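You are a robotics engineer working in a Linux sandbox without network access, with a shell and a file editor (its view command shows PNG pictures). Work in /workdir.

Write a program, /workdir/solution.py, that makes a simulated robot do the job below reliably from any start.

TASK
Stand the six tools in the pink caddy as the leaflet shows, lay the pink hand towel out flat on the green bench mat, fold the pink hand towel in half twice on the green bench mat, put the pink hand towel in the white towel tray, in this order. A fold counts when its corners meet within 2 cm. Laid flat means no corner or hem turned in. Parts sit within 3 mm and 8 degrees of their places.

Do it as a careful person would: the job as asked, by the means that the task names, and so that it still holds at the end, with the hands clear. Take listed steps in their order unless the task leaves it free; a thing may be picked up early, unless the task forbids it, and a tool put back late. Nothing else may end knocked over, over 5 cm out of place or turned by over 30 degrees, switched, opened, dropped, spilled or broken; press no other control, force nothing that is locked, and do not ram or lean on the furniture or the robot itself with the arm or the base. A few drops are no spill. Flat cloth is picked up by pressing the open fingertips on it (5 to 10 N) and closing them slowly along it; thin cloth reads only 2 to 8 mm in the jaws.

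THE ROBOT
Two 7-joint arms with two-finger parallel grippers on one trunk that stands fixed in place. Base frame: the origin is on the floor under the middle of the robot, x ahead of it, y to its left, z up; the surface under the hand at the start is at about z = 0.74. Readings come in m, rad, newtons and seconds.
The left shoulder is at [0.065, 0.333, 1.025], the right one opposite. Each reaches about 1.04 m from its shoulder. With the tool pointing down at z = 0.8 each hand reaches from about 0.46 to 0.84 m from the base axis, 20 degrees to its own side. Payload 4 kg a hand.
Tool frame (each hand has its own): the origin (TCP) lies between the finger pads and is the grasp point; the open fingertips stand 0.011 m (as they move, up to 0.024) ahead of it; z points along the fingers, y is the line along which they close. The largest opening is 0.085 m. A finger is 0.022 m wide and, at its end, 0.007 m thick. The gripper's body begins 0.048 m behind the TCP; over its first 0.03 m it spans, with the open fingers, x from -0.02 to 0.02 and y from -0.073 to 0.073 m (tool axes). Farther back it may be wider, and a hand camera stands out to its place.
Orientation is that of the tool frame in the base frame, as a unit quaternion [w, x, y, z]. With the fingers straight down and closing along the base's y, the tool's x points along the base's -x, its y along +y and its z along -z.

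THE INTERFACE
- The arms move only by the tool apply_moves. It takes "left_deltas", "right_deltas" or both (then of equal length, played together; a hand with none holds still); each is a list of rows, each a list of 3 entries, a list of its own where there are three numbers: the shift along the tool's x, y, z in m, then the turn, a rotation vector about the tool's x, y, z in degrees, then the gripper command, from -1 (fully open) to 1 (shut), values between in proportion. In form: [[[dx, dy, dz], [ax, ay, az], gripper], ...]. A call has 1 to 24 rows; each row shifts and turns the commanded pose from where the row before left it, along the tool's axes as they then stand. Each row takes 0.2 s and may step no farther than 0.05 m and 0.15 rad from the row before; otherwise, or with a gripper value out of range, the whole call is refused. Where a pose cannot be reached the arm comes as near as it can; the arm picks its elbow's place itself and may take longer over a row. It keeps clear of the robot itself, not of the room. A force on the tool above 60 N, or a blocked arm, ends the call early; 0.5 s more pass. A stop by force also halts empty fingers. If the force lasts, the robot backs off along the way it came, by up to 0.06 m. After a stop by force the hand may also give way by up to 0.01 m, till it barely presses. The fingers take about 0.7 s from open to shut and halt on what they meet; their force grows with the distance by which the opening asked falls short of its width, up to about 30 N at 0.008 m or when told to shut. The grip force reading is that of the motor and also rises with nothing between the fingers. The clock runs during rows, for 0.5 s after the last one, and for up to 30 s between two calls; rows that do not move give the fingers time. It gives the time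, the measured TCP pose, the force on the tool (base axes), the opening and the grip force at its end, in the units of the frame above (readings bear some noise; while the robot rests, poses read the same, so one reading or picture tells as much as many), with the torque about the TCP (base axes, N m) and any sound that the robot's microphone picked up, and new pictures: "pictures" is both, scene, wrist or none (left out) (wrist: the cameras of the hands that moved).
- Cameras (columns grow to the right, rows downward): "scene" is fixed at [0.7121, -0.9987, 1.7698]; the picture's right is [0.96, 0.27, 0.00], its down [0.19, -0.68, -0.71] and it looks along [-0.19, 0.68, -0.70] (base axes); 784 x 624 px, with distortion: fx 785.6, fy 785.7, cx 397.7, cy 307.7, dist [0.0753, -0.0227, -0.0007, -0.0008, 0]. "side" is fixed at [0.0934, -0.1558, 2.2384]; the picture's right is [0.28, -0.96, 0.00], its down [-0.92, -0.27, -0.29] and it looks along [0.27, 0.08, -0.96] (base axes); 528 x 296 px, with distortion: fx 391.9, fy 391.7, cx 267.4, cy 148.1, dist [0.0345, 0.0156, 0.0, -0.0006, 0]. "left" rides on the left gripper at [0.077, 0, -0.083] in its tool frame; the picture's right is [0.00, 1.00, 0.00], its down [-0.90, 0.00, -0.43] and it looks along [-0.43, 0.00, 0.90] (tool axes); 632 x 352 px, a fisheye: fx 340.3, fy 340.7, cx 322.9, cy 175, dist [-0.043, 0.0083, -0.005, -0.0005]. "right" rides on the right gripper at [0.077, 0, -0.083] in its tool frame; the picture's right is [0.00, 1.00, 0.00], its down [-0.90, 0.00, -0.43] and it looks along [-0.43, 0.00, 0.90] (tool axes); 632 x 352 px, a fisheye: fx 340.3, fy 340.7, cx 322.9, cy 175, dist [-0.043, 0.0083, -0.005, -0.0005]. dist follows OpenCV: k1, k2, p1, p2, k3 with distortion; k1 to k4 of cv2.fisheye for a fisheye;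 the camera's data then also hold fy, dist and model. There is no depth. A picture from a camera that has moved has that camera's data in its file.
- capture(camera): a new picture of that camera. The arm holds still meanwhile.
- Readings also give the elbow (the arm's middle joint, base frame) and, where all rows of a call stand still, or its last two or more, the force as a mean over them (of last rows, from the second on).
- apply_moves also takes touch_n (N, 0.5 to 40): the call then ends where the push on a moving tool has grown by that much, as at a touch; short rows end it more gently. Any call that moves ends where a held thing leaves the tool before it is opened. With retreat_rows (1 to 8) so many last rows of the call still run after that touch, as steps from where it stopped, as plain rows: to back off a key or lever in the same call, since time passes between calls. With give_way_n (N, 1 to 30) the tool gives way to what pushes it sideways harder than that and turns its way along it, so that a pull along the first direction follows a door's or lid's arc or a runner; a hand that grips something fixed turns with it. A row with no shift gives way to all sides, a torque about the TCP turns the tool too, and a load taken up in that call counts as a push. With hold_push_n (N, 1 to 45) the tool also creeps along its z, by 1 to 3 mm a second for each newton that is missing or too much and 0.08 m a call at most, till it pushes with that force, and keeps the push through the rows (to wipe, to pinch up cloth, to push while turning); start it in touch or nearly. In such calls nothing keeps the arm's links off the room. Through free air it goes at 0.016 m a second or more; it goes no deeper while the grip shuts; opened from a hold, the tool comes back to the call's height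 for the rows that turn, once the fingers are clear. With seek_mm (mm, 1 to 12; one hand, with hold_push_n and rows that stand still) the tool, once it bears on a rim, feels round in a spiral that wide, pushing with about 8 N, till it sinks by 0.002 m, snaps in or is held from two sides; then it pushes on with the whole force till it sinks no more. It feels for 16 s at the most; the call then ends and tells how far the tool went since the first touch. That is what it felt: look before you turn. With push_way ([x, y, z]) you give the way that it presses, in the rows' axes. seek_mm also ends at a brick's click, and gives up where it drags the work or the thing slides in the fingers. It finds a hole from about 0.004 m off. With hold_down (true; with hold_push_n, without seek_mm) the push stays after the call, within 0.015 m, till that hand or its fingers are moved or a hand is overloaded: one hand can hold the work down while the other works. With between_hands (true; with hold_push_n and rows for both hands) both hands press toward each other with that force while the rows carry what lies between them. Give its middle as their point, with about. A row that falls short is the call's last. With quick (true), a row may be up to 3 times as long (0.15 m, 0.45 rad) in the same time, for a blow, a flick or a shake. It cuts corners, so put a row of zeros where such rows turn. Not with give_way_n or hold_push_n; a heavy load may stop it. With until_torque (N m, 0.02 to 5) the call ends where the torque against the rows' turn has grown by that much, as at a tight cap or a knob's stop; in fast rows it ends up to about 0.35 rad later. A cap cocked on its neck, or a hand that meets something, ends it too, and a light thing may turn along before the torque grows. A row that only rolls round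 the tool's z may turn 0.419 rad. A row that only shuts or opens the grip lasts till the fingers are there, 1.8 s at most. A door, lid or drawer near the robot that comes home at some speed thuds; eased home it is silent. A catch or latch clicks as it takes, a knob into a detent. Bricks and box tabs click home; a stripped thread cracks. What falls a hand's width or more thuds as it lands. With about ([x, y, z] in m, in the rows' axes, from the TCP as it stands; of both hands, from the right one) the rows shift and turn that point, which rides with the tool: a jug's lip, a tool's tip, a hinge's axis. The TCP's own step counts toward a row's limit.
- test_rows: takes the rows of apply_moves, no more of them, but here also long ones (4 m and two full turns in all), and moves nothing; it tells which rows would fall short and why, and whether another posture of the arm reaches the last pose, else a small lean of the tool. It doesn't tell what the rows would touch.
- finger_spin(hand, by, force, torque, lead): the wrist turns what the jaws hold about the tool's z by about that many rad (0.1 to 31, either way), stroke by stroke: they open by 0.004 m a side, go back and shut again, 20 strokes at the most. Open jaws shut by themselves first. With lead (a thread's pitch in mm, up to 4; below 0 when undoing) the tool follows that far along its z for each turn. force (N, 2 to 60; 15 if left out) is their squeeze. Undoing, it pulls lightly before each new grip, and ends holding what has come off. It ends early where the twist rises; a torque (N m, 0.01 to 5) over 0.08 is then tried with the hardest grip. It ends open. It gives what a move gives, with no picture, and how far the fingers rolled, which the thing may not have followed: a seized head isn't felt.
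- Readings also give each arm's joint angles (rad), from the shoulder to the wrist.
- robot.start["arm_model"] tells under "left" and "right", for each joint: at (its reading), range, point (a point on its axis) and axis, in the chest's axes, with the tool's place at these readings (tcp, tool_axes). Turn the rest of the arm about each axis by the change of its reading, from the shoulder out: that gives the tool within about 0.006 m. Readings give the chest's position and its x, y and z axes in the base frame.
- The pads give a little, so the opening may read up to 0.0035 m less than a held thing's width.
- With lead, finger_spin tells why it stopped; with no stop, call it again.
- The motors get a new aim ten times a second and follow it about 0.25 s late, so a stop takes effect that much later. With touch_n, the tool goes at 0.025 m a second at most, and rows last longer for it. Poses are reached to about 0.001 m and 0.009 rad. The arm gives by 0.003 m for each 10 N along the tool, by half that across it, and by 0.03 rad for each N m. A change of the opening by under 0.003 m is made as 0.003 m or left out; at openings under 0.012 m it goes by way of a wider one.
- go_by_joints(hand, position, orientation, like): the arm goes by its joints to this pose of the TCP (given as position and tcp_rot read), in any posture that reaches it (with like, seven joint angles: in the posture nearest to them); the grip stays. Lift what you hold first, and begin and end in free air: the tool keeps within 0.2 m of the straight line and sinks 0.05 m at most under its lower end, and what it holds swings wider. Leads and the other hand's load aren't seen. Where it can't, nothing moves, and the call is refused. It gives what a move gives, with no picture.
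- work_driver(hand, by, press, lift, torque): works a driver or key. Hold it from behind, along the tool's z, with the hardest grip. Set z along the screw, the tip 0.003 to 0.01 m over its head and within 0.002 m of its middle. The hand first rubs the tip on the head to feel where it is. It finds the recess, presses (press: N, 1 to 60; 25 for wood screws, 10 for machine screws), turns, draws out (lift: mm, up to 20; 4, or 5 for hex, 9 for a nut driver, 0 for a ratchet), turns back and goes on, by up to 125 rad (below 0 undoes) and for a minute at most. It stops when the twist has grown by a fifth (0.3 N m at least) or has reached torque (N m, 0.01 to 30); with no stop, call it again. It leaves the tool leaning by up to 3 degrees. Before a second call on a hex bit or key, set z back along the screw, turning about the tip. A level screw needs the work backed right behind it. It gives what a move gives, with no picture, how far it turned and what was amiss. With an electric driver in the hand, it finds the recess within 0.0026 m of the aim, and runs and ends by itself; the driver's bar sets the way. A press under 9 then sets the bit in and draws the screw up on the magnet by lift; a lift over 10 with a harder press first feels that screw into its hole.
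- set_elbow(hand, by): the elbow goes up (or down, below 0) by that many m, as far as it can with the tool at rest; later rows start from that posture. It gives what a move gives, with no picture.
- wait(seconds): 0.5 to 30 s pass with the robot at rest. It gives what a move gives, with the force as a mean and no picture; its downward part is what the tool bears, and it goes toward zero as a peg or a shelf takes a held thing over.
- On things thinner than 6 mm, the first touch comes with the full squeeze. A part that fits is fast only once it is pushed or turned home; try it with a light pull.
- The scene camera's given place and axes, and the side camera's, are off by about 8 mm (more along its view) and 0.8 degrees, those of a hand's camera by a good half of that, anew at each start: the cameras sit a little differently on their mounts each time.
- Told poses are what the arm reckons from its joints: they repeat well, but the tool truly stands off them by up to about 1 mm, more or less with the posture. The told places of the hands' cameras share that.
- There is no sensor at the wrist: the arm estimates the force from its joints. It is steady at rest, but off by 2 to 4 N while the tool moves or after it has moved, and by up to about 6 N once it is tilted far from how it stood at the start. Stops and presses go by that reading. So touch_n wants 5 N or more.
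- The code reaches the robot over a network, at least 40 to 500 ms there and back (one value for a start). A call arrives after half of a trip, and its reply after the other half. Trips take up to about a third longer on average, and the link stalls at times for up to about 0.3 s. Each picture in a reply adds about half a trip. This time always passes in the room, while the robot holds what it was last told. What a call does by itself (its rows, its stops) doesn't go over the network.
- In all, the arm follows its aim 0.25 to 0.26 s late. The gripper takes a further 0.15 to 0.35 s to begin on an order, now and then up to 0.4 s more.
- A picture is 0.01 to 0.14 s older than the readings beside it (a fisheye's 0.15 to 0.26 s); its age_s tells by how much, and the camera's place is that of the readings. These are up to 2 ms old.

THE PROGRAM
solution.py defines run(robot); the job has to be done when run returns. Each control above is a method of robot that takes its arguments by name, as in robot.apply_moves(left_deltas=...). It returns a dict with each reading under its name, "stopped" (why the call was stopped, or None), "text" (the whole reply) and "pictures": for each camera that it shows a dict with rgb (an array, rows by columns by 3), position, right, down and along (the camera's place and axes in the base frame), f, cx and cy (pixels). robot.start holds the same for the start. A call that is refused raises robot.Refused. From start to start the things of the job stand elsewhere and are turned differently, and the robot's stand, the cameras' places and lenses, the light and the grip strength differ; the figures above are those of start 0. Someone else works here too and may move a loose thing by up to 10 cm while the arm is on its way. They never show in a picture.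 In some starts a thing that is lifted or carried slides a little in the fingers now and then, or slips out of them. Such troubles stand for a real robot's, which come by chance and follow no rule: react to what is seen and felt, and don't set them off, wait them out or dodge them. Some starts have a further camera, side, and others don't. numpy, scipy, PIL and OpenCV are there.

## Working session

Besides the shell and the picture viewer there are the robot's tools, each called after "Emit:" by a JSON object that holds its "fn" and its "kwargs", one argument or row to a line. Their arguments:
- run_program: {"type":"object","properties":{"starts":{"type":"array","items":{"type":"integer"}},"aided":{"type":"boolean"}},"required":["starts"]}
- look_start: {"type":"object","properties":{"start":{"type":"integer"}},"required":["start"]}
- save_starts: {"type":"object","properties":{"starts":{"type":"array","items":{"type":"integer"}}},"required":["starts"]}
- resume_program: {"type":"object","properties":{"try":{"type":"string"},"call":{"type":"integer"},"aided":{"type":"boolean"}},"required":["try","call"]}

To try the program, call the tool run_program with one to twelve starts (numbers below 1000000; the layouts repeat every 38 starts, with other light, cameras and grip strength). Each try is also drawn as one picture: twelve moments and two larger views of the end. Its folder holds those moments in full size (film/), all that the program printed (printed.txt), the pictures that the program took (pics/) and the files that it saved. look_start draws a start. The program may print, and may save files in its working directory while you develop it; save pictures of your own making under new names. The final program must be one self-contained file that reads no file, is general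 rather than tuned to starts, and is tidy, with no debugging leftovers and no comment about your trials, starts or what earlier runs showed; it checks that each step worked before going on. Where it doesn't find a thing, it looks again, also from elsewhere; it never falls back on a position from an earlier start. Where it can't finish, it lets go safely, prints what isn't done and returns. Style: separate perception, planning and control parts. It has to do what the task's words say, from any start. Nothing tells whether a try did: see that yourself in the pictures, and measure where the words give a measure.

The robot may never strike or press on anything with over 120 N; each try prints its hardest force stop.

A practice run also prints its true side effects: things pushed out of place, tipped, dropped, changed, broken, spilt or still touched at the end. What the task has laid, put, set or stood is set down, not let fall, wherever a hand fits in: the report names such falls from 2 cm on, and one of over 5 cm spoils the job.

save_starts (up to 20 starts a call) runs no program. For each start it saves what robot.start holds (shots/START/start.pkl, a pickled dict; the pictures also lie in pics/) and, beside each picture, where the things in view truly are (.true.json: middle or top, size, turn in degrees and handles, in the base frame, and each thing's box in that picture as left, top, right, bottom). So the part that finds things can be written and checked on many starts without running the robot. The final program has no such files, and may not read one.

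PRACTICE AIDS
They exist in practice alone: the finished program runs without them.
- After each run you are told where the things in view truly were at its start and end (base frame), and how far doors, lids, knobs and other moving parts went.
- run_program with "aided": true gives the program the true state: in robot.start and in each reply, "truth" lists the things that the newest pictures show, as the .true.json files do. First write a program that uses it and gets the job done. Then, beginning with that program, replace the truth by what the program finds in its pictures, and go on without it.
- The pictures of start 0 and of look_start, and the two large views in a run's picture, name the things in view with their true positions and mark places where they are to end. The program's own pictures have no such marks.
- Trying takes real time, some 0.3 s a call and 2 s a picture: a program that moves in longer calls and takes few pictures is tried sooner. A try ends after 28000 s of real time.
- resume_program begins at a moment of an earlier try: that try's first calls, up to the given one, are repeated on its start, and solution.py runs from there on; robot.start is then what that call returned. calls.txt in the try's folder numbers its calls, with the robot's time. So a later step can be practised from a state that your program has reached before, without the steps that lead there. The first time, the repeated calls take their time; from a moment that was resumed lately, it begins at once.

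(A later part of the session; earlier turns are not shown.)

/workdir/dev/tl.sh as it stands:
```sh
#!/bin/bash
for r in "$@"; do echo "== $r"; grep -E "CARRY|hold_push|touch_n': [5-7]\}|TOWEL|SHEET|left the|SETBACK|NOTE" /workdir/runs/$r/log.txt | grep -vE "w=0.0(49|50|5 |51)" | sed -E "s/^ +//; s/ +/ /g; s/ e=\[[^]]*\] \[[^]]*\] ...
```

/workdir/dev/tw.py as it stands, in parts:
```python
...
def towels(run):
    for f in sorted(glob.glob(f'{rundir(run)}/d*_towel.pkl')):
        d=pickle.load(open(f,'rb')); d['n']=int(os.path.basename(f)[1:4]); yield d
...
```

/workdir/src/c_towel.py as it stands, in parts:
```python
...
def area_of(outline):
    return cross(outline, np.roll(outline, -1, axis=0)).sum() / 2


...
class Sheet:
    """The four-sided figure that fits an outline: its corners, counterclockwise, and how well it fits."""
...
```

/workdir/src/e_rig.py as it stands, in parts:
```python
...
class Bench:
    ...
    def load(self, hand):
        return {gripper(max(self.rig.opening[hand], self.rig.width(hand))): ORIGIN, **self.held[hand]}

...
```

```bash
cd /workdir && python3 dev/tw.py 012_start1 012_start17 012_start5 012_start7 && dev/tl.sh 012_start17 | head -60
```

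```text
== 012_start17
TOWEL look [[574,-4,743],[513,-114,743],[700,-161,743],[706,76,745]] sides [126,193,237,154] open 0.45 top 0.81
SHEET sides [237. 244. 218. 156.] dent 17.8 blunt [ 4. 5. 17. 13.] area .489
CARRY left [.676 .051 .763] yaw 102 cost 0.0 right [ .665 -.137 .763] yaw 82 cost 0.0 way -3 end [ .706 -.020]
#21 apply 5 HP | l [.767] F=[-0.2,-2.6,7.4] w=.004 gf=41.0 | r [.767] F=[-0.9,0.4,7.7] w=.004 gf=41.2 
#26 apply 11 {'touch_n': 5} | l [1.034] F=[-0.6,-3.6,0.4] w=.004 gf=41.1 | r [1.0329] F=[0.1,0.7,0.6] w=.004 gf=40.4 STOP9 (right hand): 
TOWEL hang [[490,122,743],[450,-147,743],[421,-144,994],[437,132,994]] sides [272,253,276,257] open 0.18 top 1.026
TOWEL laid [[492,126,743],[471,-147,743],[717,-155,743],[732,114,743]] sides [274,246,269,240] open 0.8 top .773
TOWEL look [[493,126,743],[471,-147,743],[730,-153,743],[771,107,746]] sides [274,259,263,279] open 0.84 top .772
SHEET sides [275. 275. 317. 277.] dent 13.6 blunt [1. 4. 8. 3.] area .900
CARRY left [.733 .097 .763] yaw 77 cost 0.0 right [ .691 -.136 .763] yaw 94 cost 0.0 way -3 end [ .706 -.020]
#46 apply 5 HP | l [.767] F=[-0.7,-2.6,6.8] w=.004 gf=40.5 | r [.767] F=[1.0,0.1,8.5] w=.007 gf=29.2 
#51 apply 5 {'touch_n': 5} | l [1.0338] F=[-1.0,-4.7,-0.6] w=.004 gf=41.1 | r [1.0339] F=[-0.5,4.4,1.9] w=.007 gf=29.6 STOP3 (right hand): 
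TOWEL hang [[475,87,743],[410,-178,751],[422,-147,994],[435,130,993]] sides [273,245,277,257] open 0.14 top 1.03
TOWEL laid [[475,92,743],[445,-179,743],[717,-160,743],[731,116,743]] sides [273,273,276,257] open 0.79 top .774
TOWEL look [[475,92,743],[445,-179,743],[750,-156,743],[748,109,744]] sides [273,306,265,274] open 0.84 top .776
SHEET sides [278. 309. 269. 283.] dent 11.9 blunt [ 1. 11. 5. 1.] area .900
CARRY left [.485 .084 .763] yaw -90 cost 0.5 right [ .478 -.155 .763] yaw -82 cost 0.5 way 177 end [ .527 -.011]
#71 apply 5 HP | l [.770] F=[0.1,-1.9,7.6] w=.004 gf=40.9 | r [.767] F=[1.6,-0.6,8.0] w=.004 gf=40.6 
#76 apply 4 {'touch_n': 5} | l [1.0306] F=[0.6,-3.2,-1.0] w=.004 gf=41.3 | r [1.0315] F=[-1.0,2.6,0.8] w=.004 gf=41.2 STOP4 (right hand): 
TOWEL hang [[828,100,971],[810,-168,990],[799,-157,743],[855,115,744]] sides [269,247,278,229] open 0.14 top 1.025
TOWEL laid [[563,107,743],[535,-146,743],[809,-161,743],[822,117,748]] sides [255,274,278,259] open 0.87 top .772
TOWEL look [[564,106,743],[528,-148,743],[809,-161,743],[822,117,748]] sides [257,281,278,258] open 0.9 top .762
SHEET sides [322. 273. 306. 277.] dent 5.6 blunt [6. 3. 3. 4.] area .960
CARRY left [.781 .101 .766] yaw 108 cost 2.2 right [ .773 -.142 .765] yaw 83 cost 0.6 way -3 end [ .706 -.020]
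#98 apply 5 HP | l [.768] F=[0.0,-2.9,9.6] w=.005 gf=26.4 | r [.768] F=[-2.1,1.0,8.4] w=.004 gf=41.0 
#103 apply 5 {'touch_n': 5} | l [1.037] F=[-0.4,-6.6,-0.5] w=.005 gf=27.0 | r [1.0361] F=[0.4,5.2,0.4] w=.004 gf=40.3 STOP4 (right hand): 
TOWEL hang [[419,168,755],[435,-101,743],[420,-144,1000],[427,133,999]] sides [270,261,277,247] open 0.13 top 1.03
TOWEL laid [[442,162,743],[404,-113,743],[716,-157,746],[725,112,743]] sides [278,315,269,287] open 0.87 top .767
SETBACK the towel does not lie flat
```

View /workdir/view/v.png

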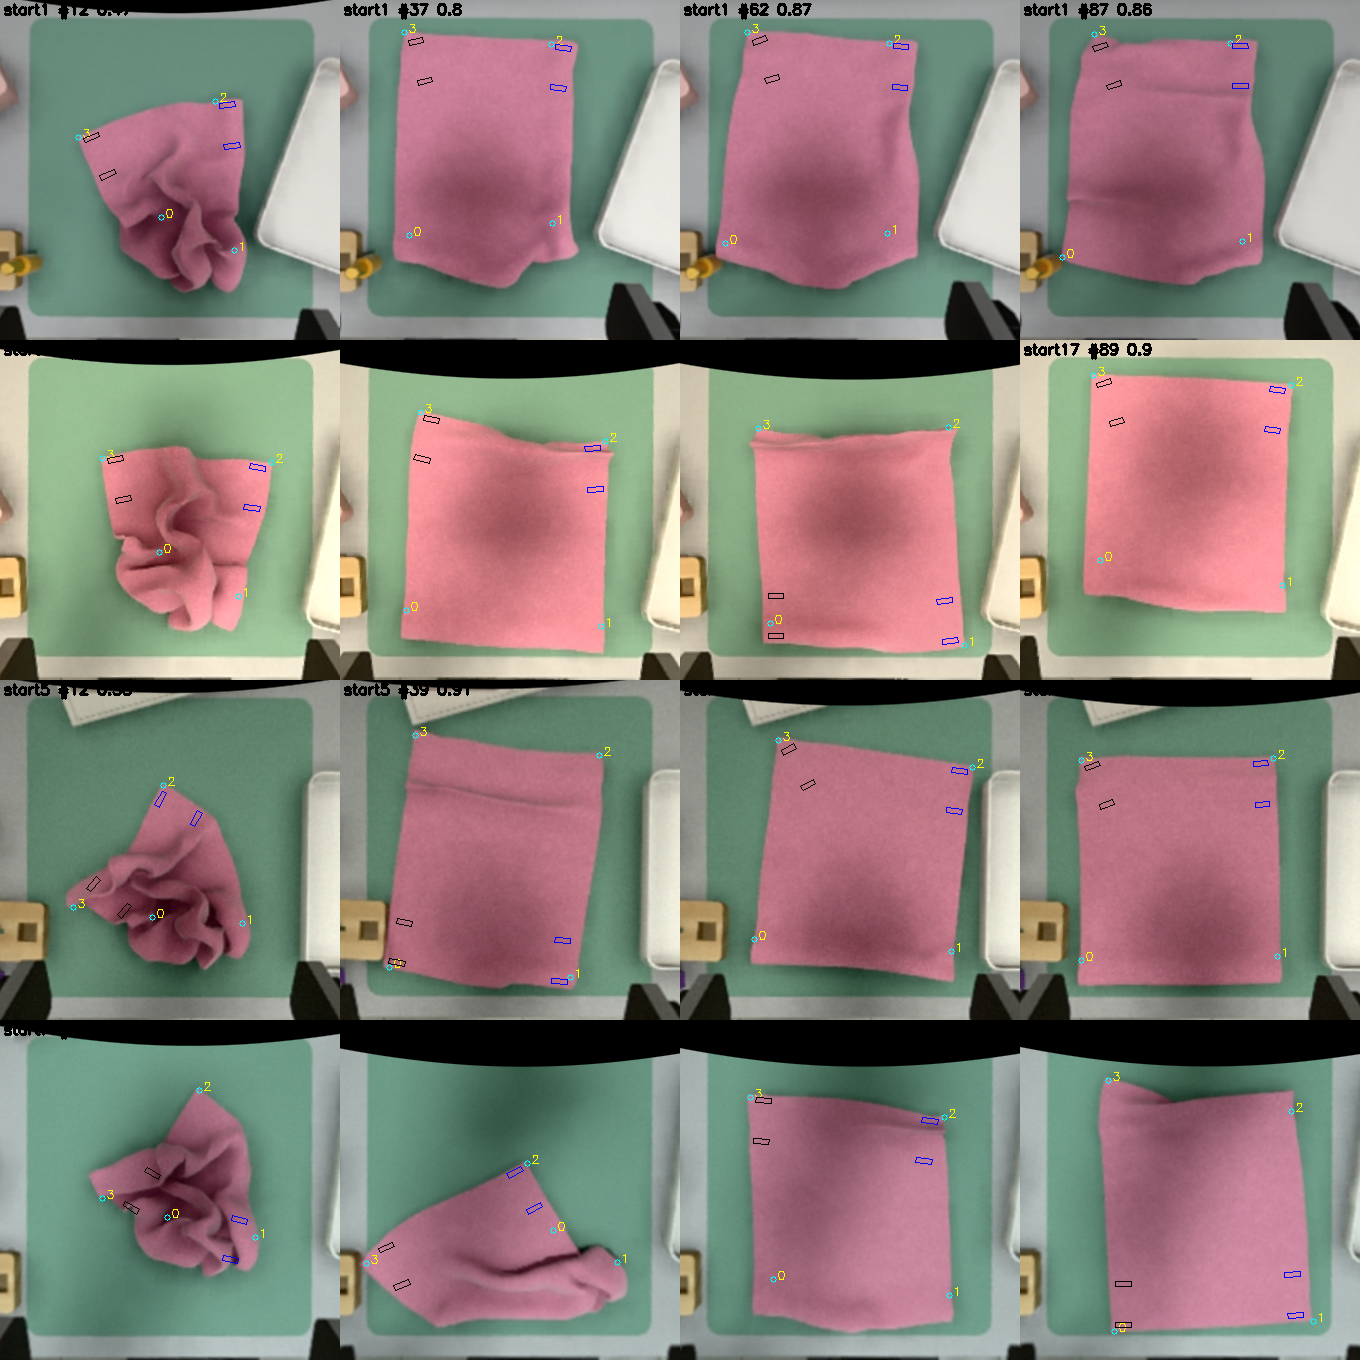

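```bash
cd /workdir && cat > dev/t14.py <<'E'
exec(open('/workdir/dev/tw.py').read().split("if __name__")[0])
for r in ['011_start1','011_start17','011_start5','011_start7','012_start1','012_start17','012_start5','012_start7']:
    for d in towels(r):
        t=d['truth']['pink hand towel']; c=np.array(t['own_corners']); s=Sheet(d['outline'])
        print(r,d['n'],t['lies_open'],'area %.4f'%area_of(d['outline']),'full %.4f'%(area_of(d['outline'])/t['lies_open']),(np.linalg.norm(c-np.roll(c,-1,0),axis=1)*1e3).round(),(s.sides*1e3).round())
E
python3 dev/t14.py; grep -h "hang" runs/01[12]*/log.txt | cut -c1-200 | head -40; ls runs/012_start5/pics | head -50
```

```text
011_start1 12 0.47 area 0.0445 full 0.0947 [112. 210. 198. 161.] [144. 273. 239. 219.]
011_start1 28 0.48 area 0.0462 full 0.0963 [112. 210. 204. 166.] [154. 275. 242. 217.]
011_start1 51 0.48 area 0.0470 full 0.0979 [219. 258. 135. 333.] [238. 368.  79. 273.]
011_start1 73 0.4 area 0.0382 full 0.0955 [104. 219. 187. 298.] [310. 170. 219. 130.]
011_start1 91 0.42 area 0.0409 full 0.0974 [ 91. 221. 191. 322.] [346. 159. 183. 182.]
011_start17 12 0.45 area 0.0440 full 0.0979 [126. 193. 237. 154.] [236. 243. 219. 156.]
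011_start17 28 0.49 area 0.0474 full 0.0968 [126. 183. 248. 165.] [250. 256. 222. 174.]
011_start17 44 0.51 area 0.0498 full 0.0976 [129. 178. 260. 170.] [254. 265. 228. 178.]
011_start17 60 0.53 area 0.0518 full 0.0977 [132. 182. 267. 179.] [247. 269. 236. 181.]
011_start17 81 0.47 area 0.0451 full 0.0961 [238. 215. 213. 185.] [187. 292. 107. 375.]
011_start5 12 0.38 area 0.0359 full 0.0945 [125. 223. 214. 114.] [117. 253. 243. 183.]
011_start5 37 0.5 area 0.0478 full 0.0955 [ 83. 259. 255. 286.] [181. 305. 266. 237.]
011_start5 61 0.69 area 0.0669 full 0.0969 [137. 326. 238. 291.] [179. 334. 216. 344.]
011_start5 84 0.67 area 0.0656 full 0.0980 [ 94. 333. 234. 300.] [160. 337. 227. 350.]
011_start5 102 0.69 area 0.0671 full 0.0972 [ 94. 333. 238. 310.] [156. 340. 246. 350.]
011_start7 12 0.36 area 0.0344 full 0.0955 [126. 221. 203.  95.] [113. 263. 241. 169.]
011_start7 33 0.53 area 0.0499 full 0.0942 [270. 296. 245. 298.] [290. 174. 135. 367.]
011_start7 53 0.53 area 0.0505 full 0.0953 [271. 321. 263. 314.] [167. 214. 202. 301.]
011_start7 69 0.53 area 0.0503 full 0.0948 [271. 316. 261. 307.] [171. 205. 208. 295.]
011_start7 89 0.57 area 0.0543 full 0.0952 [278. 276. 256. 323.] [247. 206. 258. 180.]
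012_start1 12 0.47 area 0.0446 full 0.0948 [112. 210. 198. 161.] [144. 273. 239. 220.]
012_start1 37 0.8 area 0.0785 full 0.0981 [202. 250. 206. 285.] [350. 240. 316. 246.]
012_start1 62 0.87 area 0.0850 full 0.0977 [226. 266. 201. 298.] [348. 232. 326. 288.]
012_start1 87 0.86 area 0.0838 full 0.0975 [252. 277. 190. 315.] [332. 240. 321. 281.]
012_start17 12 0.45 area 0.0440 full 0.0978 [126. 193. 237. 154.] [237. 244. 218. 156.]
012_start17 37 0.84 area 0.0810 full 0.0965 [274. 259. 263. 279.] [275. 275. 317. 277.]
012_start17 62 0.84 area 0.0810 full 0.0964 [273. 306. 265. 274.] [278. 309. 269. 283.]
012_start17 89 0.9 area 0.0864 full 0.0960 [257. 281. 278. 258.] [322. 273. 306. 277.]
012_start5 12 0.38 area 0.0359 full 0.0945 [125. 223. 214. 114.] [117. 256. 244. 181.]
012_start5 39 0.91 area 0.0885 full 0.0972 [255. 313. 260. 327.] [321. 272. 335. 268.]
012_start5 64 0.86 area 0.0835 full 0.0971 [276. 259. 274. 280.] [294. 273. 312. 278.]
012_start5 89 0.9 area 0.0867 full 0.0964 [274. 277. 269. 281.] [277. 315. 273. 316.]
012_start7 12 0.36 area 0.0344 full 0.0957 [126. 221. 203.  95.] [113. 262. 242. 169.]
012_start7 37 0.51 area 0.0488 full 0.0957 [101. 188. 266. 266.] [118. 203. 335. 334.]
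012_start7 62 0.85 area 0.0832 full 0.0979 [248. 249. 272. 257.] [272. 300. 273. 320.]
012_start7 87 0.93 area 0.0890 full 0.0957 [278. 295. 261. 352.] [279. 309. 271. 341.]
 162.9   285 TOWEL hang [[433, 82, 743], [537, -157, 743], [543, 123, 833], [510, 66, 1020]] sides [261, 294, 198, 288] diag [148, 357] open 0.3 top 1.035
 239.2   419   #61 apply 12 {'touch_n': 7} | l [0.4683, 0.0113, 1.0407] e=[0. 0. 0.] [0. 0. 0.] F=[0.2, -1.3, -2.1] w=0.0024 gf=43.9 | r [0.4714, -0.1537, 1.0492] e=[0. 0. 0.] [0. 0. 0.] F=[-1.2, 1.8,
 239.2   422 TOWEL hang [[542, 104, 920], [534, 44, 770], [525, 22, 955], [516, -166, 1000]] sides [162, 187, 194, 283] diag [91, 312] open 0.16 top 1.04
 306.7   565 TOWEL hang [[713, 103, 766], [626, 92, 744], [825, -2, 743], [839, -188, 743]] sides [90, 220, 187, 318] diag [155, 352] open 0.41 top 0.778
 257.7   392   #70 apply 6 {'touch_n': 7} | l [0.4344, 0.1178, 1.0505] e=[0. 0. 0.] [0. 0. 0.] F=[0.0, -1.1, -1.1] w=0.0032 gf=41.0 | r [0.421, -0.1289, 1.0511] e=[0. 0. 0.] [0. 0. 0.] F=[0.3, 0.7, 0.
 257.7   395 TOWEL hang [[549, 139, 743], [365, 30, 662], [462, 92, 809], [452, 121, 1016]] sides [229, 187, 209, 290] diag [119, 376] open 0.2 top 1.03
  87.4   184 TOWEL hang [[500, -284, 743], [449, -219, 749], [703, -169, 743], [514, 2, 745]] sides [83, 259, 255, 286] diag [233, 230] open 0.5 top 0.8
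 142.4   270 TOWEL hang [[865, -226, 977], [916, -272, 896], [883, 60, 805], [847, 67, 1013]] sides [106, 346, 211, 296] diag [334, 365] open 0.25 top 1.038
 192.7   360 TOWEL hang [[857, -229, 940], [864, -272, 891], [858, 63, 802], [847, 76, 1009]] sides [66, 347, 208, 313] diag [323, 368] open 0.21 top 1.038
 290.4   575 TOWEL hang [[596, -148, 918], [536, -162, 867], [676, -115, 743], [449, -72, 746]] sides [80, 193, 231, 239] diag [195, 174] open 0.29 top 1.001
  78.7   161 TOWEL hang [[820, 16, 788], [773, -71, 969], [829, 93, 848], [797, 192, 1014]] sides [206, 211, 196, 287] diag [98, 268] open 0.21 top 1.045
 144.1   280 TOWEL hang [[911, 27, 845], [799, -84, 1002], [927, 106, 883], [799, 237, 999]] sides [223, 258, 217, 283] diag [89, 321] open 0.33 top 1.039
 245.8   471 TOWEL hang [[885, 76, 799], [785, -92, 973], [906, 93, 899], [791, 212, 985]] sides [262, 233, 186, 249] diag [104, 304] open 0.28 top 1.051
  90.1   146   #26 apply 11 {'touch_n': 5} | l [0.469, 0.0331, 1.0327] e=[0. 0. 0.] [0. 0. 0.] F=[-1.1, -3.1, -0.7] w=0.004 gf=44.0 | r [0.4662, -0.1753, 1.0355] e=[0. 0. 0.] [0. 0. 0.] F=[0.0, 2.2, 0
  90.1   150 TOWEL hang [[521, 8, 743], [507, -204, 743], [473, -160, 990], [488, 49, 995]] sides [212, 253, 210, 257] diag [303, 358] open 0.14 top 1.028
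 161.3   314   #51 apply 9 {'touch_n': 5} | l [0.4711, 0.0308, 1.0352] e=[0. 0. 0.] [0. 0. 0.] F=[1.4, -5.3, -1.4] w=0.0052 gf=29.7 | r [0.4642, -0.1733, 1.0329] e=[0. 0. 0.] [0. 0. 0.] F=[-0.3, 5.1, 
 161.3   316 TOWEL hang [[531, 56, 755], [519, -168, 744], [477, -160, 983], [484, 51, 998]] sides [225, 243, 212, 248] diag [319, 337] open 0.15 top 1.029
 236.4   494   #76 apply 9 {'touch_n': 5} | l [0.469, 0.0301, 1.0341] e=[0. 0. 0.] [0. 0. 0.] F=[-0.2, -2.8, 1.1] w=0.0048 gf=30.4 | r [0.4649, -0.1701, 1.0353] e=[0. 0. 0.] [0. 0. 0.] F=[0.3, 4.7, 0.
 236.4   497 TOWEL hang [[512, 59, 743], [524, -194, 745], [474, -158, 986], [480, 53, 996]] sides [253, 249, 211, 255] diag [328, 355] open 0.18 top 1.026
 314.4   697   #101 apply 9 {'touch_n': 5} | l [0.4689, 0.026, 1.0349] e=[0. 0. 0.] [0. 0. 0.] F=[-0.7, -4.0, -1.4] w=0.0052 gf=43.7 | r [0.4659, -0.1689, 1.036] e=[0. 0. 0.] [0. 0. 0.] F=[-1.9, 5.1, 
 314.4   700 TOWEL hang [[445, 78, 745], [516, -185, 743], [477, -156, 990], [487, 48, 992]] sides [272, 252, 204, 252] diag [340, 342] open 0.15 top 1.027
  86.5   141   #26 apply 11 {'touch_n': 5} | l [0.4247, 0.1137, 1.034] e=[0. 0. 0.] [0. 0. 0.] F=[-0.6, -3.6, 0.4] w=0.004 gf=41.1 | r [0.4101, -0.1261, 1.0329] e=[0. 0. 0.] [0. 0. 0.] F=[0.1, 0.7, 0.
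  86.5   143 TOWEL hang [[490, 122, 743], [450, -147, 743], [421, -144, 994], [437, 132, 994]] sides [272, 253, 276, 257] diag [372, 376] open 0.18 top 1.026
 149.3   269   #51 apply 5 {'touch_n': 5} | l [0.4235, 0.1141, 1.0338] e=[0. 0. 0.] [0. 0. 0.] F=[-1.0, -4.7, -0.6] w=0.004 gf=41.1 | r [0.4107, -0.1267, 1.0339] e=[0. 0. 0.] [0. 0. 0.] F=[-0.5, 4.4, 
 149.3   272 TOWEL hang [[475, 87, 743], [410, -178, 751], [422, -147, 994], [435, 130, 993]] sides [273, 245, 277, 257] diag [347, 392] open 0.14 top 1.03
 210.2   413   #76 apply 4 {'touch_n': 5} | l [0.8106, 0.0962, 1.0306] e=[0. 0. 0.] [0. 0. 0.] F=[0.6, -3.2, -1.0] w=0.004 gf=41.3 | r [0.7968, -0.1477, 1.0315] e=[0. 0. 0.] [0. 0. 0.] F=[-1.0, 2.6, 0
 210.2   416 TOWEL hang [[828, 100, 971], [810, -168, 990], [799, -157, 743], [855, 115, 744]] sides [269, 247, 278, 229] diag [345, 378] open 0.14 top 1.025
 273.0   555   #103 apply 5 {'touch_n': 5} | l [0.4236, 0.114, 1.037] e=[0. 0. 0.] [0. 0. 0.] F=[-0.4, -6.6, -0.5] w=0.0052 gf=27.0 | r [0.4106, -0.1255, 1.0361] e=[0. 0. 0.] [0. 0. 0.] F=[0.4, 5.2, 0
 273.0   558 TOWEL hang [[419, 168, 755], [435, -101, 743], [420, -144, 1000], [427, 133, 999]] sides [270, 261, 277, 247] diag [397, 347] open 0.13 top 1.03
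  82.5   138   #26 apply 15 {'touch_n': 5} | l [0.4606, 0.036, 1.0324] e=[0. 0. 0.] [0. 0. 0.] F=[0.9, -3.9, -0.5] w=0.0063 gf=21.1 | r [0.4673, -0.1806, 1.0339] e=[0. 0. 0.] [0. 0. 0.] F=[-0.6, 2.4, 
  82.5   140 TOWEL hang [[489, 107, 767], [503, -159, 743], [481, -194, 1001], [465, 78, 1020]] sides [267, 261, 273, 256] diag [381, 367] open 0.13 top 1.028
 140.8   274   #53 apply 6 {'touch_n': 5} | l [0.85, 0.0487, 1.0262] e=[0. 0. 0.] [0. 0. 0.] F=[0.8, -4.5, -0.1] w=0.0044 gf=34.8 | r [0.8542, -0.193, 1.0297] e=[0. 0. 0.] [0. 0. 0.] F=[-1.7, 1.5, -0.
 140.8   277 TOWEL hang [[873, 61, 990], [863, -210, 974], [817, -214, 743], [855, 59, 743]] sides [272, 236, 276, 248] diag [374, 355] open 0.19 top 1.023
 196.4   406   #78 apply 6 {'touch_n': 5} | l [0.463, 0.0412, 1.0354] e=[0. 0. 0.] [0. 0. 0.] F=[0.8, -7.1, -0.3] w=0.0044 gf=35.1 | r [0.4681, -0.1844, 1.0333] e=[0. 0. 0.] [0. 0. 0.] F=[-0.4, 4.7, 0
 196.4   409 TOWEL hang [[473, 99, 743], [532, -169, 747], [479, -202, 995], [472, 62, 990]] sides [274, 256, 264, 250] diag [393, 341] open 0.17 top 1.029
 254.5   538   #103 apply 5 {'touch_n': 5} | l [0.4604, 0.0461, 1.0345] e=[0. 0. 0.] [0. 0. 0.] F=[0.0, -7.4, -1.5] w=0.0044 gf=35.1 | r [0.4658, -0.1879, 1.0344] e=[0. 0. 0.] [0. 0. 0.] F=[-1.1, 4.6,
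 254.5   540 TOWEL hang [[444, 100, 746], [508, -166, 743], [477, -206, 1002], [472, 67, 996]] sides [274, 264, 273, 254] diag [400, 346] open 0.17 top 1.037
  90.8   168   #26 apply 15 {'touch_n': 5} | l [0.8058, 0.2048, 1.0307] e=[0. 0. 0.] [0. 0. 0.] F=[-0.7, -4.3, -2.1] w=0.0065 gf=12.3 | r [0.802, -0.0416, 1.0262] e=[0. 0. 0.] [0. 0. 0.] F=[0.0, 4.0, 
  90.8   171 TOWEL hang [[810, 40, 870], [826, -71, 1013], [928, 88, 914], [786, 218, 993]] sides [182, 213, 208, 218] diag [135, 292] open 0.25 top 1.031
 159.7   328   #51 apply 8 {'touch_n': 5} | l [0.4181, 0.1922, 1.0339] e=[0. 0. 0.] [0. 0. 0.] F=[-0.6, -3.0, -0.8] w=0.0046 gf=27.9 | r [0.4182, -0.0313, 1.035] e=[0. 0. 0.] [0. 0. 0.] F=[-0.7, 1.2, 
000_left.json
000_left.png
000_right.json
000_right.png
000_scene.json
000_scene.png
000_side.json
000_side.png
005_left.json
005_left.png
007_left.json
007_left.png
010_left.json
010_left.png
013_left.json
013_left.png
017_left.json
017_left.png
033_left.json
033_left.png
034_right.json
034_right.png
038_scene.json
038_scene.png
041_scene.json
041_scene.png
051_left.json
051_left.png
053_left.json
053_left.png
067_left.json
067_left.png
068_right.json
068_right.png
072_scene.json
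072_scene.png
074_scene.json
074_scene.png
084_left.json
084_left.png
097_left.json
097_left.png
098_right.json
098_right.png
102_scene.json
102_scene.png
104_scene.json
104_scene.png
113_left.json
113_left.png
```

```bash
cd /workdir && cat src/d_plan.py | sed -n 1,140p; python3 - <<'E'
import json
for s in range(28):
    T={x['name']:x for x in json.load(open(f'shots/{s}/pics/000_scene.true.json'))['things']}
    m=T['green bench mat']['top']; t=T.get('white towel tray'); w=T.get('pink hand towel')
    r=lambda p:[round(p[0]-m[0],3),round(p[1]-m[1],3)]
    print(s,m[:2],'tray',t and (r(t['centre']),t['yaw']),'own',w and [r(c) for c in w['own_corners']])
E
```

```text
# ---------------------------------------------------------------- keeping clear

AMPLE = 0.03
CEILING = BENCH_Z + CADDY_FLOOR + max(tool.height for tool in TOOLS) + 0.025
ORIGIN = Pose(np.zeros(3))


def lowest(load, pose):
    """The height of the lowest point of a load (shapes with their poses in the hand's frame)."""
    return min((pose @ place).to_world(shape.wireframe)[:, 2].min() for shape, place in load.items())


def gap_between(shape, pose, other, other_pose):
    """The least distance between two things, up to AMPLE."""
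    relative = other_pose.inverse() @ pose
    points = relative.to_world(shape.wireframe)
    low, high = other.wireframe.min(axis=0) - 0.05, other.wireframe.max(axis=0) + 0.05
    points = points[((points > low) & (points < high)).all(axis=1)]
    if not len(points):
        return AMPLE
    return min(AMPLE, other.gaps(points).min(), shape.gaps(relative.to_local(other.wireframe)).min())


class Surroundings:
    """What one arm has to keep clear of: things, furniture and the other arm."""

    def __init__(self, arm, things, other_arm=None, other_joints=None):
        self.arm, self.mat, self.things = arm, things[MAT], without(things)
        self.other_balls = other_arm and other_arm.balls(other_joints)
        self.other_hand = other_arm and other_arm.forward(other_joints)[0]

    def fixed_gap(self, points, radii=0.0):
        return min((FURNITURE.gaps(self.mat.to_local(points)) - radii).min(), (ROBOT_STAND.gaps(points) - radii).min())

    def gap(self, pose, load, q=None, ignore=()):
        """The least distance from the hand and its load, and with q from the arm, to anything."""
        gaps = [AMPLE]
        for shape, place in load.items():
            gaps.append(self.fixed_gap((pose @ place).to_world(shape.wireframe)))
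            gaps += [gap_between(shape, pose @ place, *thing) for thing in self.things.items() if thing[0] not in ignore]
            if self.other_hand:
                gaps.append(gap_between(shape, pose @ place, gripper(FULL_OPENING), self.other_hand))
        if q is not None:
            centres, radii = self.arm.balls(q)
            gaps.append(self.fixed_gap(centres[4:], radii[4:]))
            if self.other_balls:
                gaps.append(gap_of_balls((centres, radii), self.other_balls))
        return min(gaps)

    def leaflet_gap(self, pose, load):
        return min(LEAFLET_SPACE.gaps(self.mat.to_local((pose @ place).to_world(shape.wireframe))).min()
                   for shape, place in load.items())

    def ascent(self, pose, load, extra=0.0):
        """Poses that lead from this one up to where the hand and its load pass over everything."""
        rise = CEILING + extra - lowest(load, pose)
        heights = np.linspace(0, rise, math.ceil(rise / 0.025) + 1)[1:] if rise > 0.005 else []
        return [self.arm.within_reach(pose.raised(height)) for height in heights]


def gap_of_balls(first, second):
    distances = np.linalg.norm(first[0][:, None] - second[0][None], axis=-1)
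    return (distances - first[1][:, None] - second[1][None]).min()


@dataclass
class Route:
    """Straight moves up, a swing of the joints (or a straight move) to above the goal, straight moves down."""
    up: list
    over: Pose
    posture: np.ndarray
    down: list
    gap: float
    straight: bool


def plan_route(around, start, q, goal, load):
    """The clearest way from the start, with the joints at q, to the goal; None if there is none."""
    arm, best = around.arm, None
    for swing, extra in itertools.product((0.0, 0.5, -0.5), (0.0, 0.04, 0.1)):
        up, down = around.ascent(start, load, extra), ([goal] + around.ascent(goal, load, extra))[::-1]
        lifted, posture = [q] + (arm.follow(q, up) or []), arm.posture(down[0], swing)
        if posture is None or arm.follow(posture, down[1:]) is None:
            continue
        count = math.ceil(np.abs(posture - lifted[-1]).max() / 0.15) + 2
        gap = AMPLE
        for q_now in np.linspace(lifted[-1], posture, count)[1:]:
            pose = arm.forward(q_now)[0]
            gap = min(gap, around.gap(pose, load, q_now), lowest(load, pose) - BENCH_Z - 0.05,
                      max(around.leaflet_gap(pose, load), 0.0) + 0.008)
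        if best is None or gap > best.gap + 0.003:
            best = Route(up, down[0], posture, down[1:], gap, np.abs(posture - lifted[-1]).max() < 0.25)
        if gap > 0.012:
            break
    return best


def plan_journey(around, start, q, goal, load):
    """A clear route to the goal, or two by way of the open air over the mat; else None."""
    def clear(route):
        return route is not None and route.gap > 0.002

    direct = plan_route(around, start, q, goal, load)
    if clear(direct):
        return [direct]
    side = np.sign(around.arm.shoulder[1])
    for y, x, share in itertools.product((0.2, 0.05), (-0.05, 0.05), (0.0, 1.0)):
        stop = Pose(around.mat.p + [x, side * y, 0.3], start.toward(goal, share).R)
        first = plan_route(around, start, q, stop, load)
        second = plan_route(around, first.over, first.posture, goal, load) if clear(first) else None
        if clear(second):
            return [first, second]
    return None


def plan_look(around, target, yaw, height, pitch=0.0):
    """A hand pose from which its camera sees the target from so high, clear of the fingers."""
    load = {gripper(FULL_OPENING): ORIGIN}
    toward_middle = unit(around.mat.p + [-0.1, 0.1, 0] - at_height(target, BENCH_Z))
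    for retreat, lean in itertools.product((0.0, 0.04, 0.08, 0.14, 0.22), (0, 10, -10, 20)):
        R = hand_axes(yaw, pitch + lean)
        ray = R @ rot("y", -17) @ UP
        pose = Pose(at_height(target, BENCH_Z) + ray * height / ray[2] - R @ CAMERA_ON_HAND + retreat * toward_middle, R)
        pose = pose.raised(max(0.0, CEILING - lowest(load, pose)))
        q = around.arm.posture(pose)
        if q is not None and around.arm.joint_margin(q) > 0.1 and q[3] > 0.3:
            if min(around.gap(pose, load, q), around.leaflet_gap(pose, load) + 0.01) > 0.02:
                return pose
    return None


# ---------------------------------------------------------------- gripping and standing tools

PLAY, PAD_LENGTH = 0.014, 0.025
BEST_MERIT = 0.02


@dataclass
0 [0.488, -0.07] tray ([0.039, -0.25], -100.0) own [[-0.048, -0.026], [-0.094, -0.147], [0.147, -0.105], [0.016, 0.095]]
1 [0.638, -0.12] tray ([-0.014, -0.255], -110.0) own [[-0.071, 0.013], [-0.117, -0.089], [0.091, -0.063], [0.041, 0.129]]
2 [0.638, -0.02] tray ([-0.007, -0.363], -94.0) own [[-0.049, 0.04], [-0.105, -0.062], [0.096, -0.048], [0.067, 0.149]]
3 [0.638, -0.12] tray ([0.018, -0.306], -115.0) own [[-0.018, 0.011], [-0.075, -0.104], [0.103, -0.164], [0.113, 0.101]]
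4 [0.538, 0.03] tray ([-0.046, -0.243], -98.0) own [[-0.026, -0.012], [-0.116, -0.104], [0.087, -0.138], [0.108, 0.054]]
5 [0.688, -0.07] tray None own [[-0.098, 0.024], [-0.106, -0.101], [0.088, 0.009], [-0.084, 0.135]]
6 [0.638, -0.12] tray ([-0.012, -0.32], -91.0) own [[-0.02, -0.05], [-0.068, -0.149], [0.13, -0.102], [0.038, 0.044]]
7 [0.638, 0.08] tray None own [[-0.041, 0.006], [-0.069, -0.117], [0.137, -0.038], [-0.014, 0.097]]
8 [0.538, -0.02] tray ([-0.006, -0.327], -68.0) own [[-0.061, -0.031], [-0.136, -0.135], [0.062, -0.179], [-0.009, 0.047]]
9 [0.638, 0.08] tray ([-0.072, -0.324], -91.0) own [[-0.013, 0.031], [-0.073, -0.068], [0.121, -0.053], [0.103, 0.123]]
10 [0.538, -0.02] tray None own [[-0.086, 0.02], [-0.143, -0.081], [0.059, -0.072], [0.033, 0.124]]
11 [0.588, -0.07] tray ([-0.029, -0.321], -113.0) own [[-0.017, -0.025], [-0.099, -0.115], [0.108, -0.161], [0.134, 0.037]]
12 [0.538, 0.18] tray ([-0.029, -0.3], -83.0) own [[0.029, -0.005], [-0.02, -0.109], [0.185, -0.071], [0.068, 0.081]]
13 [0.588, -0.07] tray ([-0.015, -0.26], -62.0) own [[-0.074, 0.043], [-0.113, -0.074], [0.091, -0.004], [0.016, 0.166]]
14 [0.538, -0.02] tray ([0.005, -0.282], -78.0) own [[-0.094, -0.013], [-0.15, -0.108], [0.059, -0.096], [0.031, 0.098]]
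15 [0.688, -0.07] tray ([-0.013, -0.247], -67.0) own [[-0.027, 0.004], [-0.031, -0.118], [0.153, -0.028], [0.028, 0.139]]
16 [0.588, 0.03] tray ([0.029, -0.354], -78.0) own [[-0.062, 0.059], [-0.129, -0.043], [0.074, -0.028], [0.079, 0.145]]
17 [0.638, -0.02] tray ([-0.049, -0.311], -103.0) own [[-0.064, 0.016], [-0.125, -0.094], [0.062, -0.141], [0.068, 0.096]]
18 [0.638, -0.07] tray None own [[-0.028, -0.007], [-0.083, -0.111], [0.134, -0.098], [0.018, 0.087]]
19 [0.588, -0.07] tray None own [[-0.064, -0.024], [-0.131, -0.132], [0.063, -0.191], [0.06, 0.065]]
20 [0.438, -0.12] tray ([-0.023, -0.296], -62.0) own [[-0.071, -0.019], [-0.152, -0.119], [0.033, -0.141], [0.059, 0.053]]
21 [0.588, 0.03] tray ([-0.04, -0.329], -115.0) own [[-0.029, -0.023], [-0.086, -0.123], [0.125, -0.077], [0.016, 0.068]]
22 [0.638, -0.07] tray ([-0.043, -0.325], -115.0) own [[-0.092, 0.021], [-0.093, -0.094], [0.1, -0.004], [-0.037, 0.157]]
23 [0.488, 0.13] tray ([-0.009, -0.353], -76.0) own [[-0.089, 0.022], [-0.159, -0.084], [0.039, -0.132], [-0.058, 0.073]]
24 [0.538, -0.12] tray ([-0.031, -0.217], -84.0) own [[-0.084, 0.016], [-0.152, -0.09], [0.037, -0.098], [0.051, 0.094]]
25 [0.538, -0.02] tray ([0.026, -0.332], -112.0) own [[-0.055, -0.007], [-0.139, -0.103], [0.062, -0.152], [0.053, 0.083]]
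26 [0.488, -0.07] tray ([-0.014, -0.264], -118.0) own [[-0.037, 0.025], [-0.089, -0.083], [0.115, -0.052], [0.074, 0.139]]
27 [0.488, 0.03] tray ([-0.008, -0.236], -104.0) own [[-0.015, 0.031], [-0.072, -0.071], [0.134, -0.051], [0.088, 0.14]]
```

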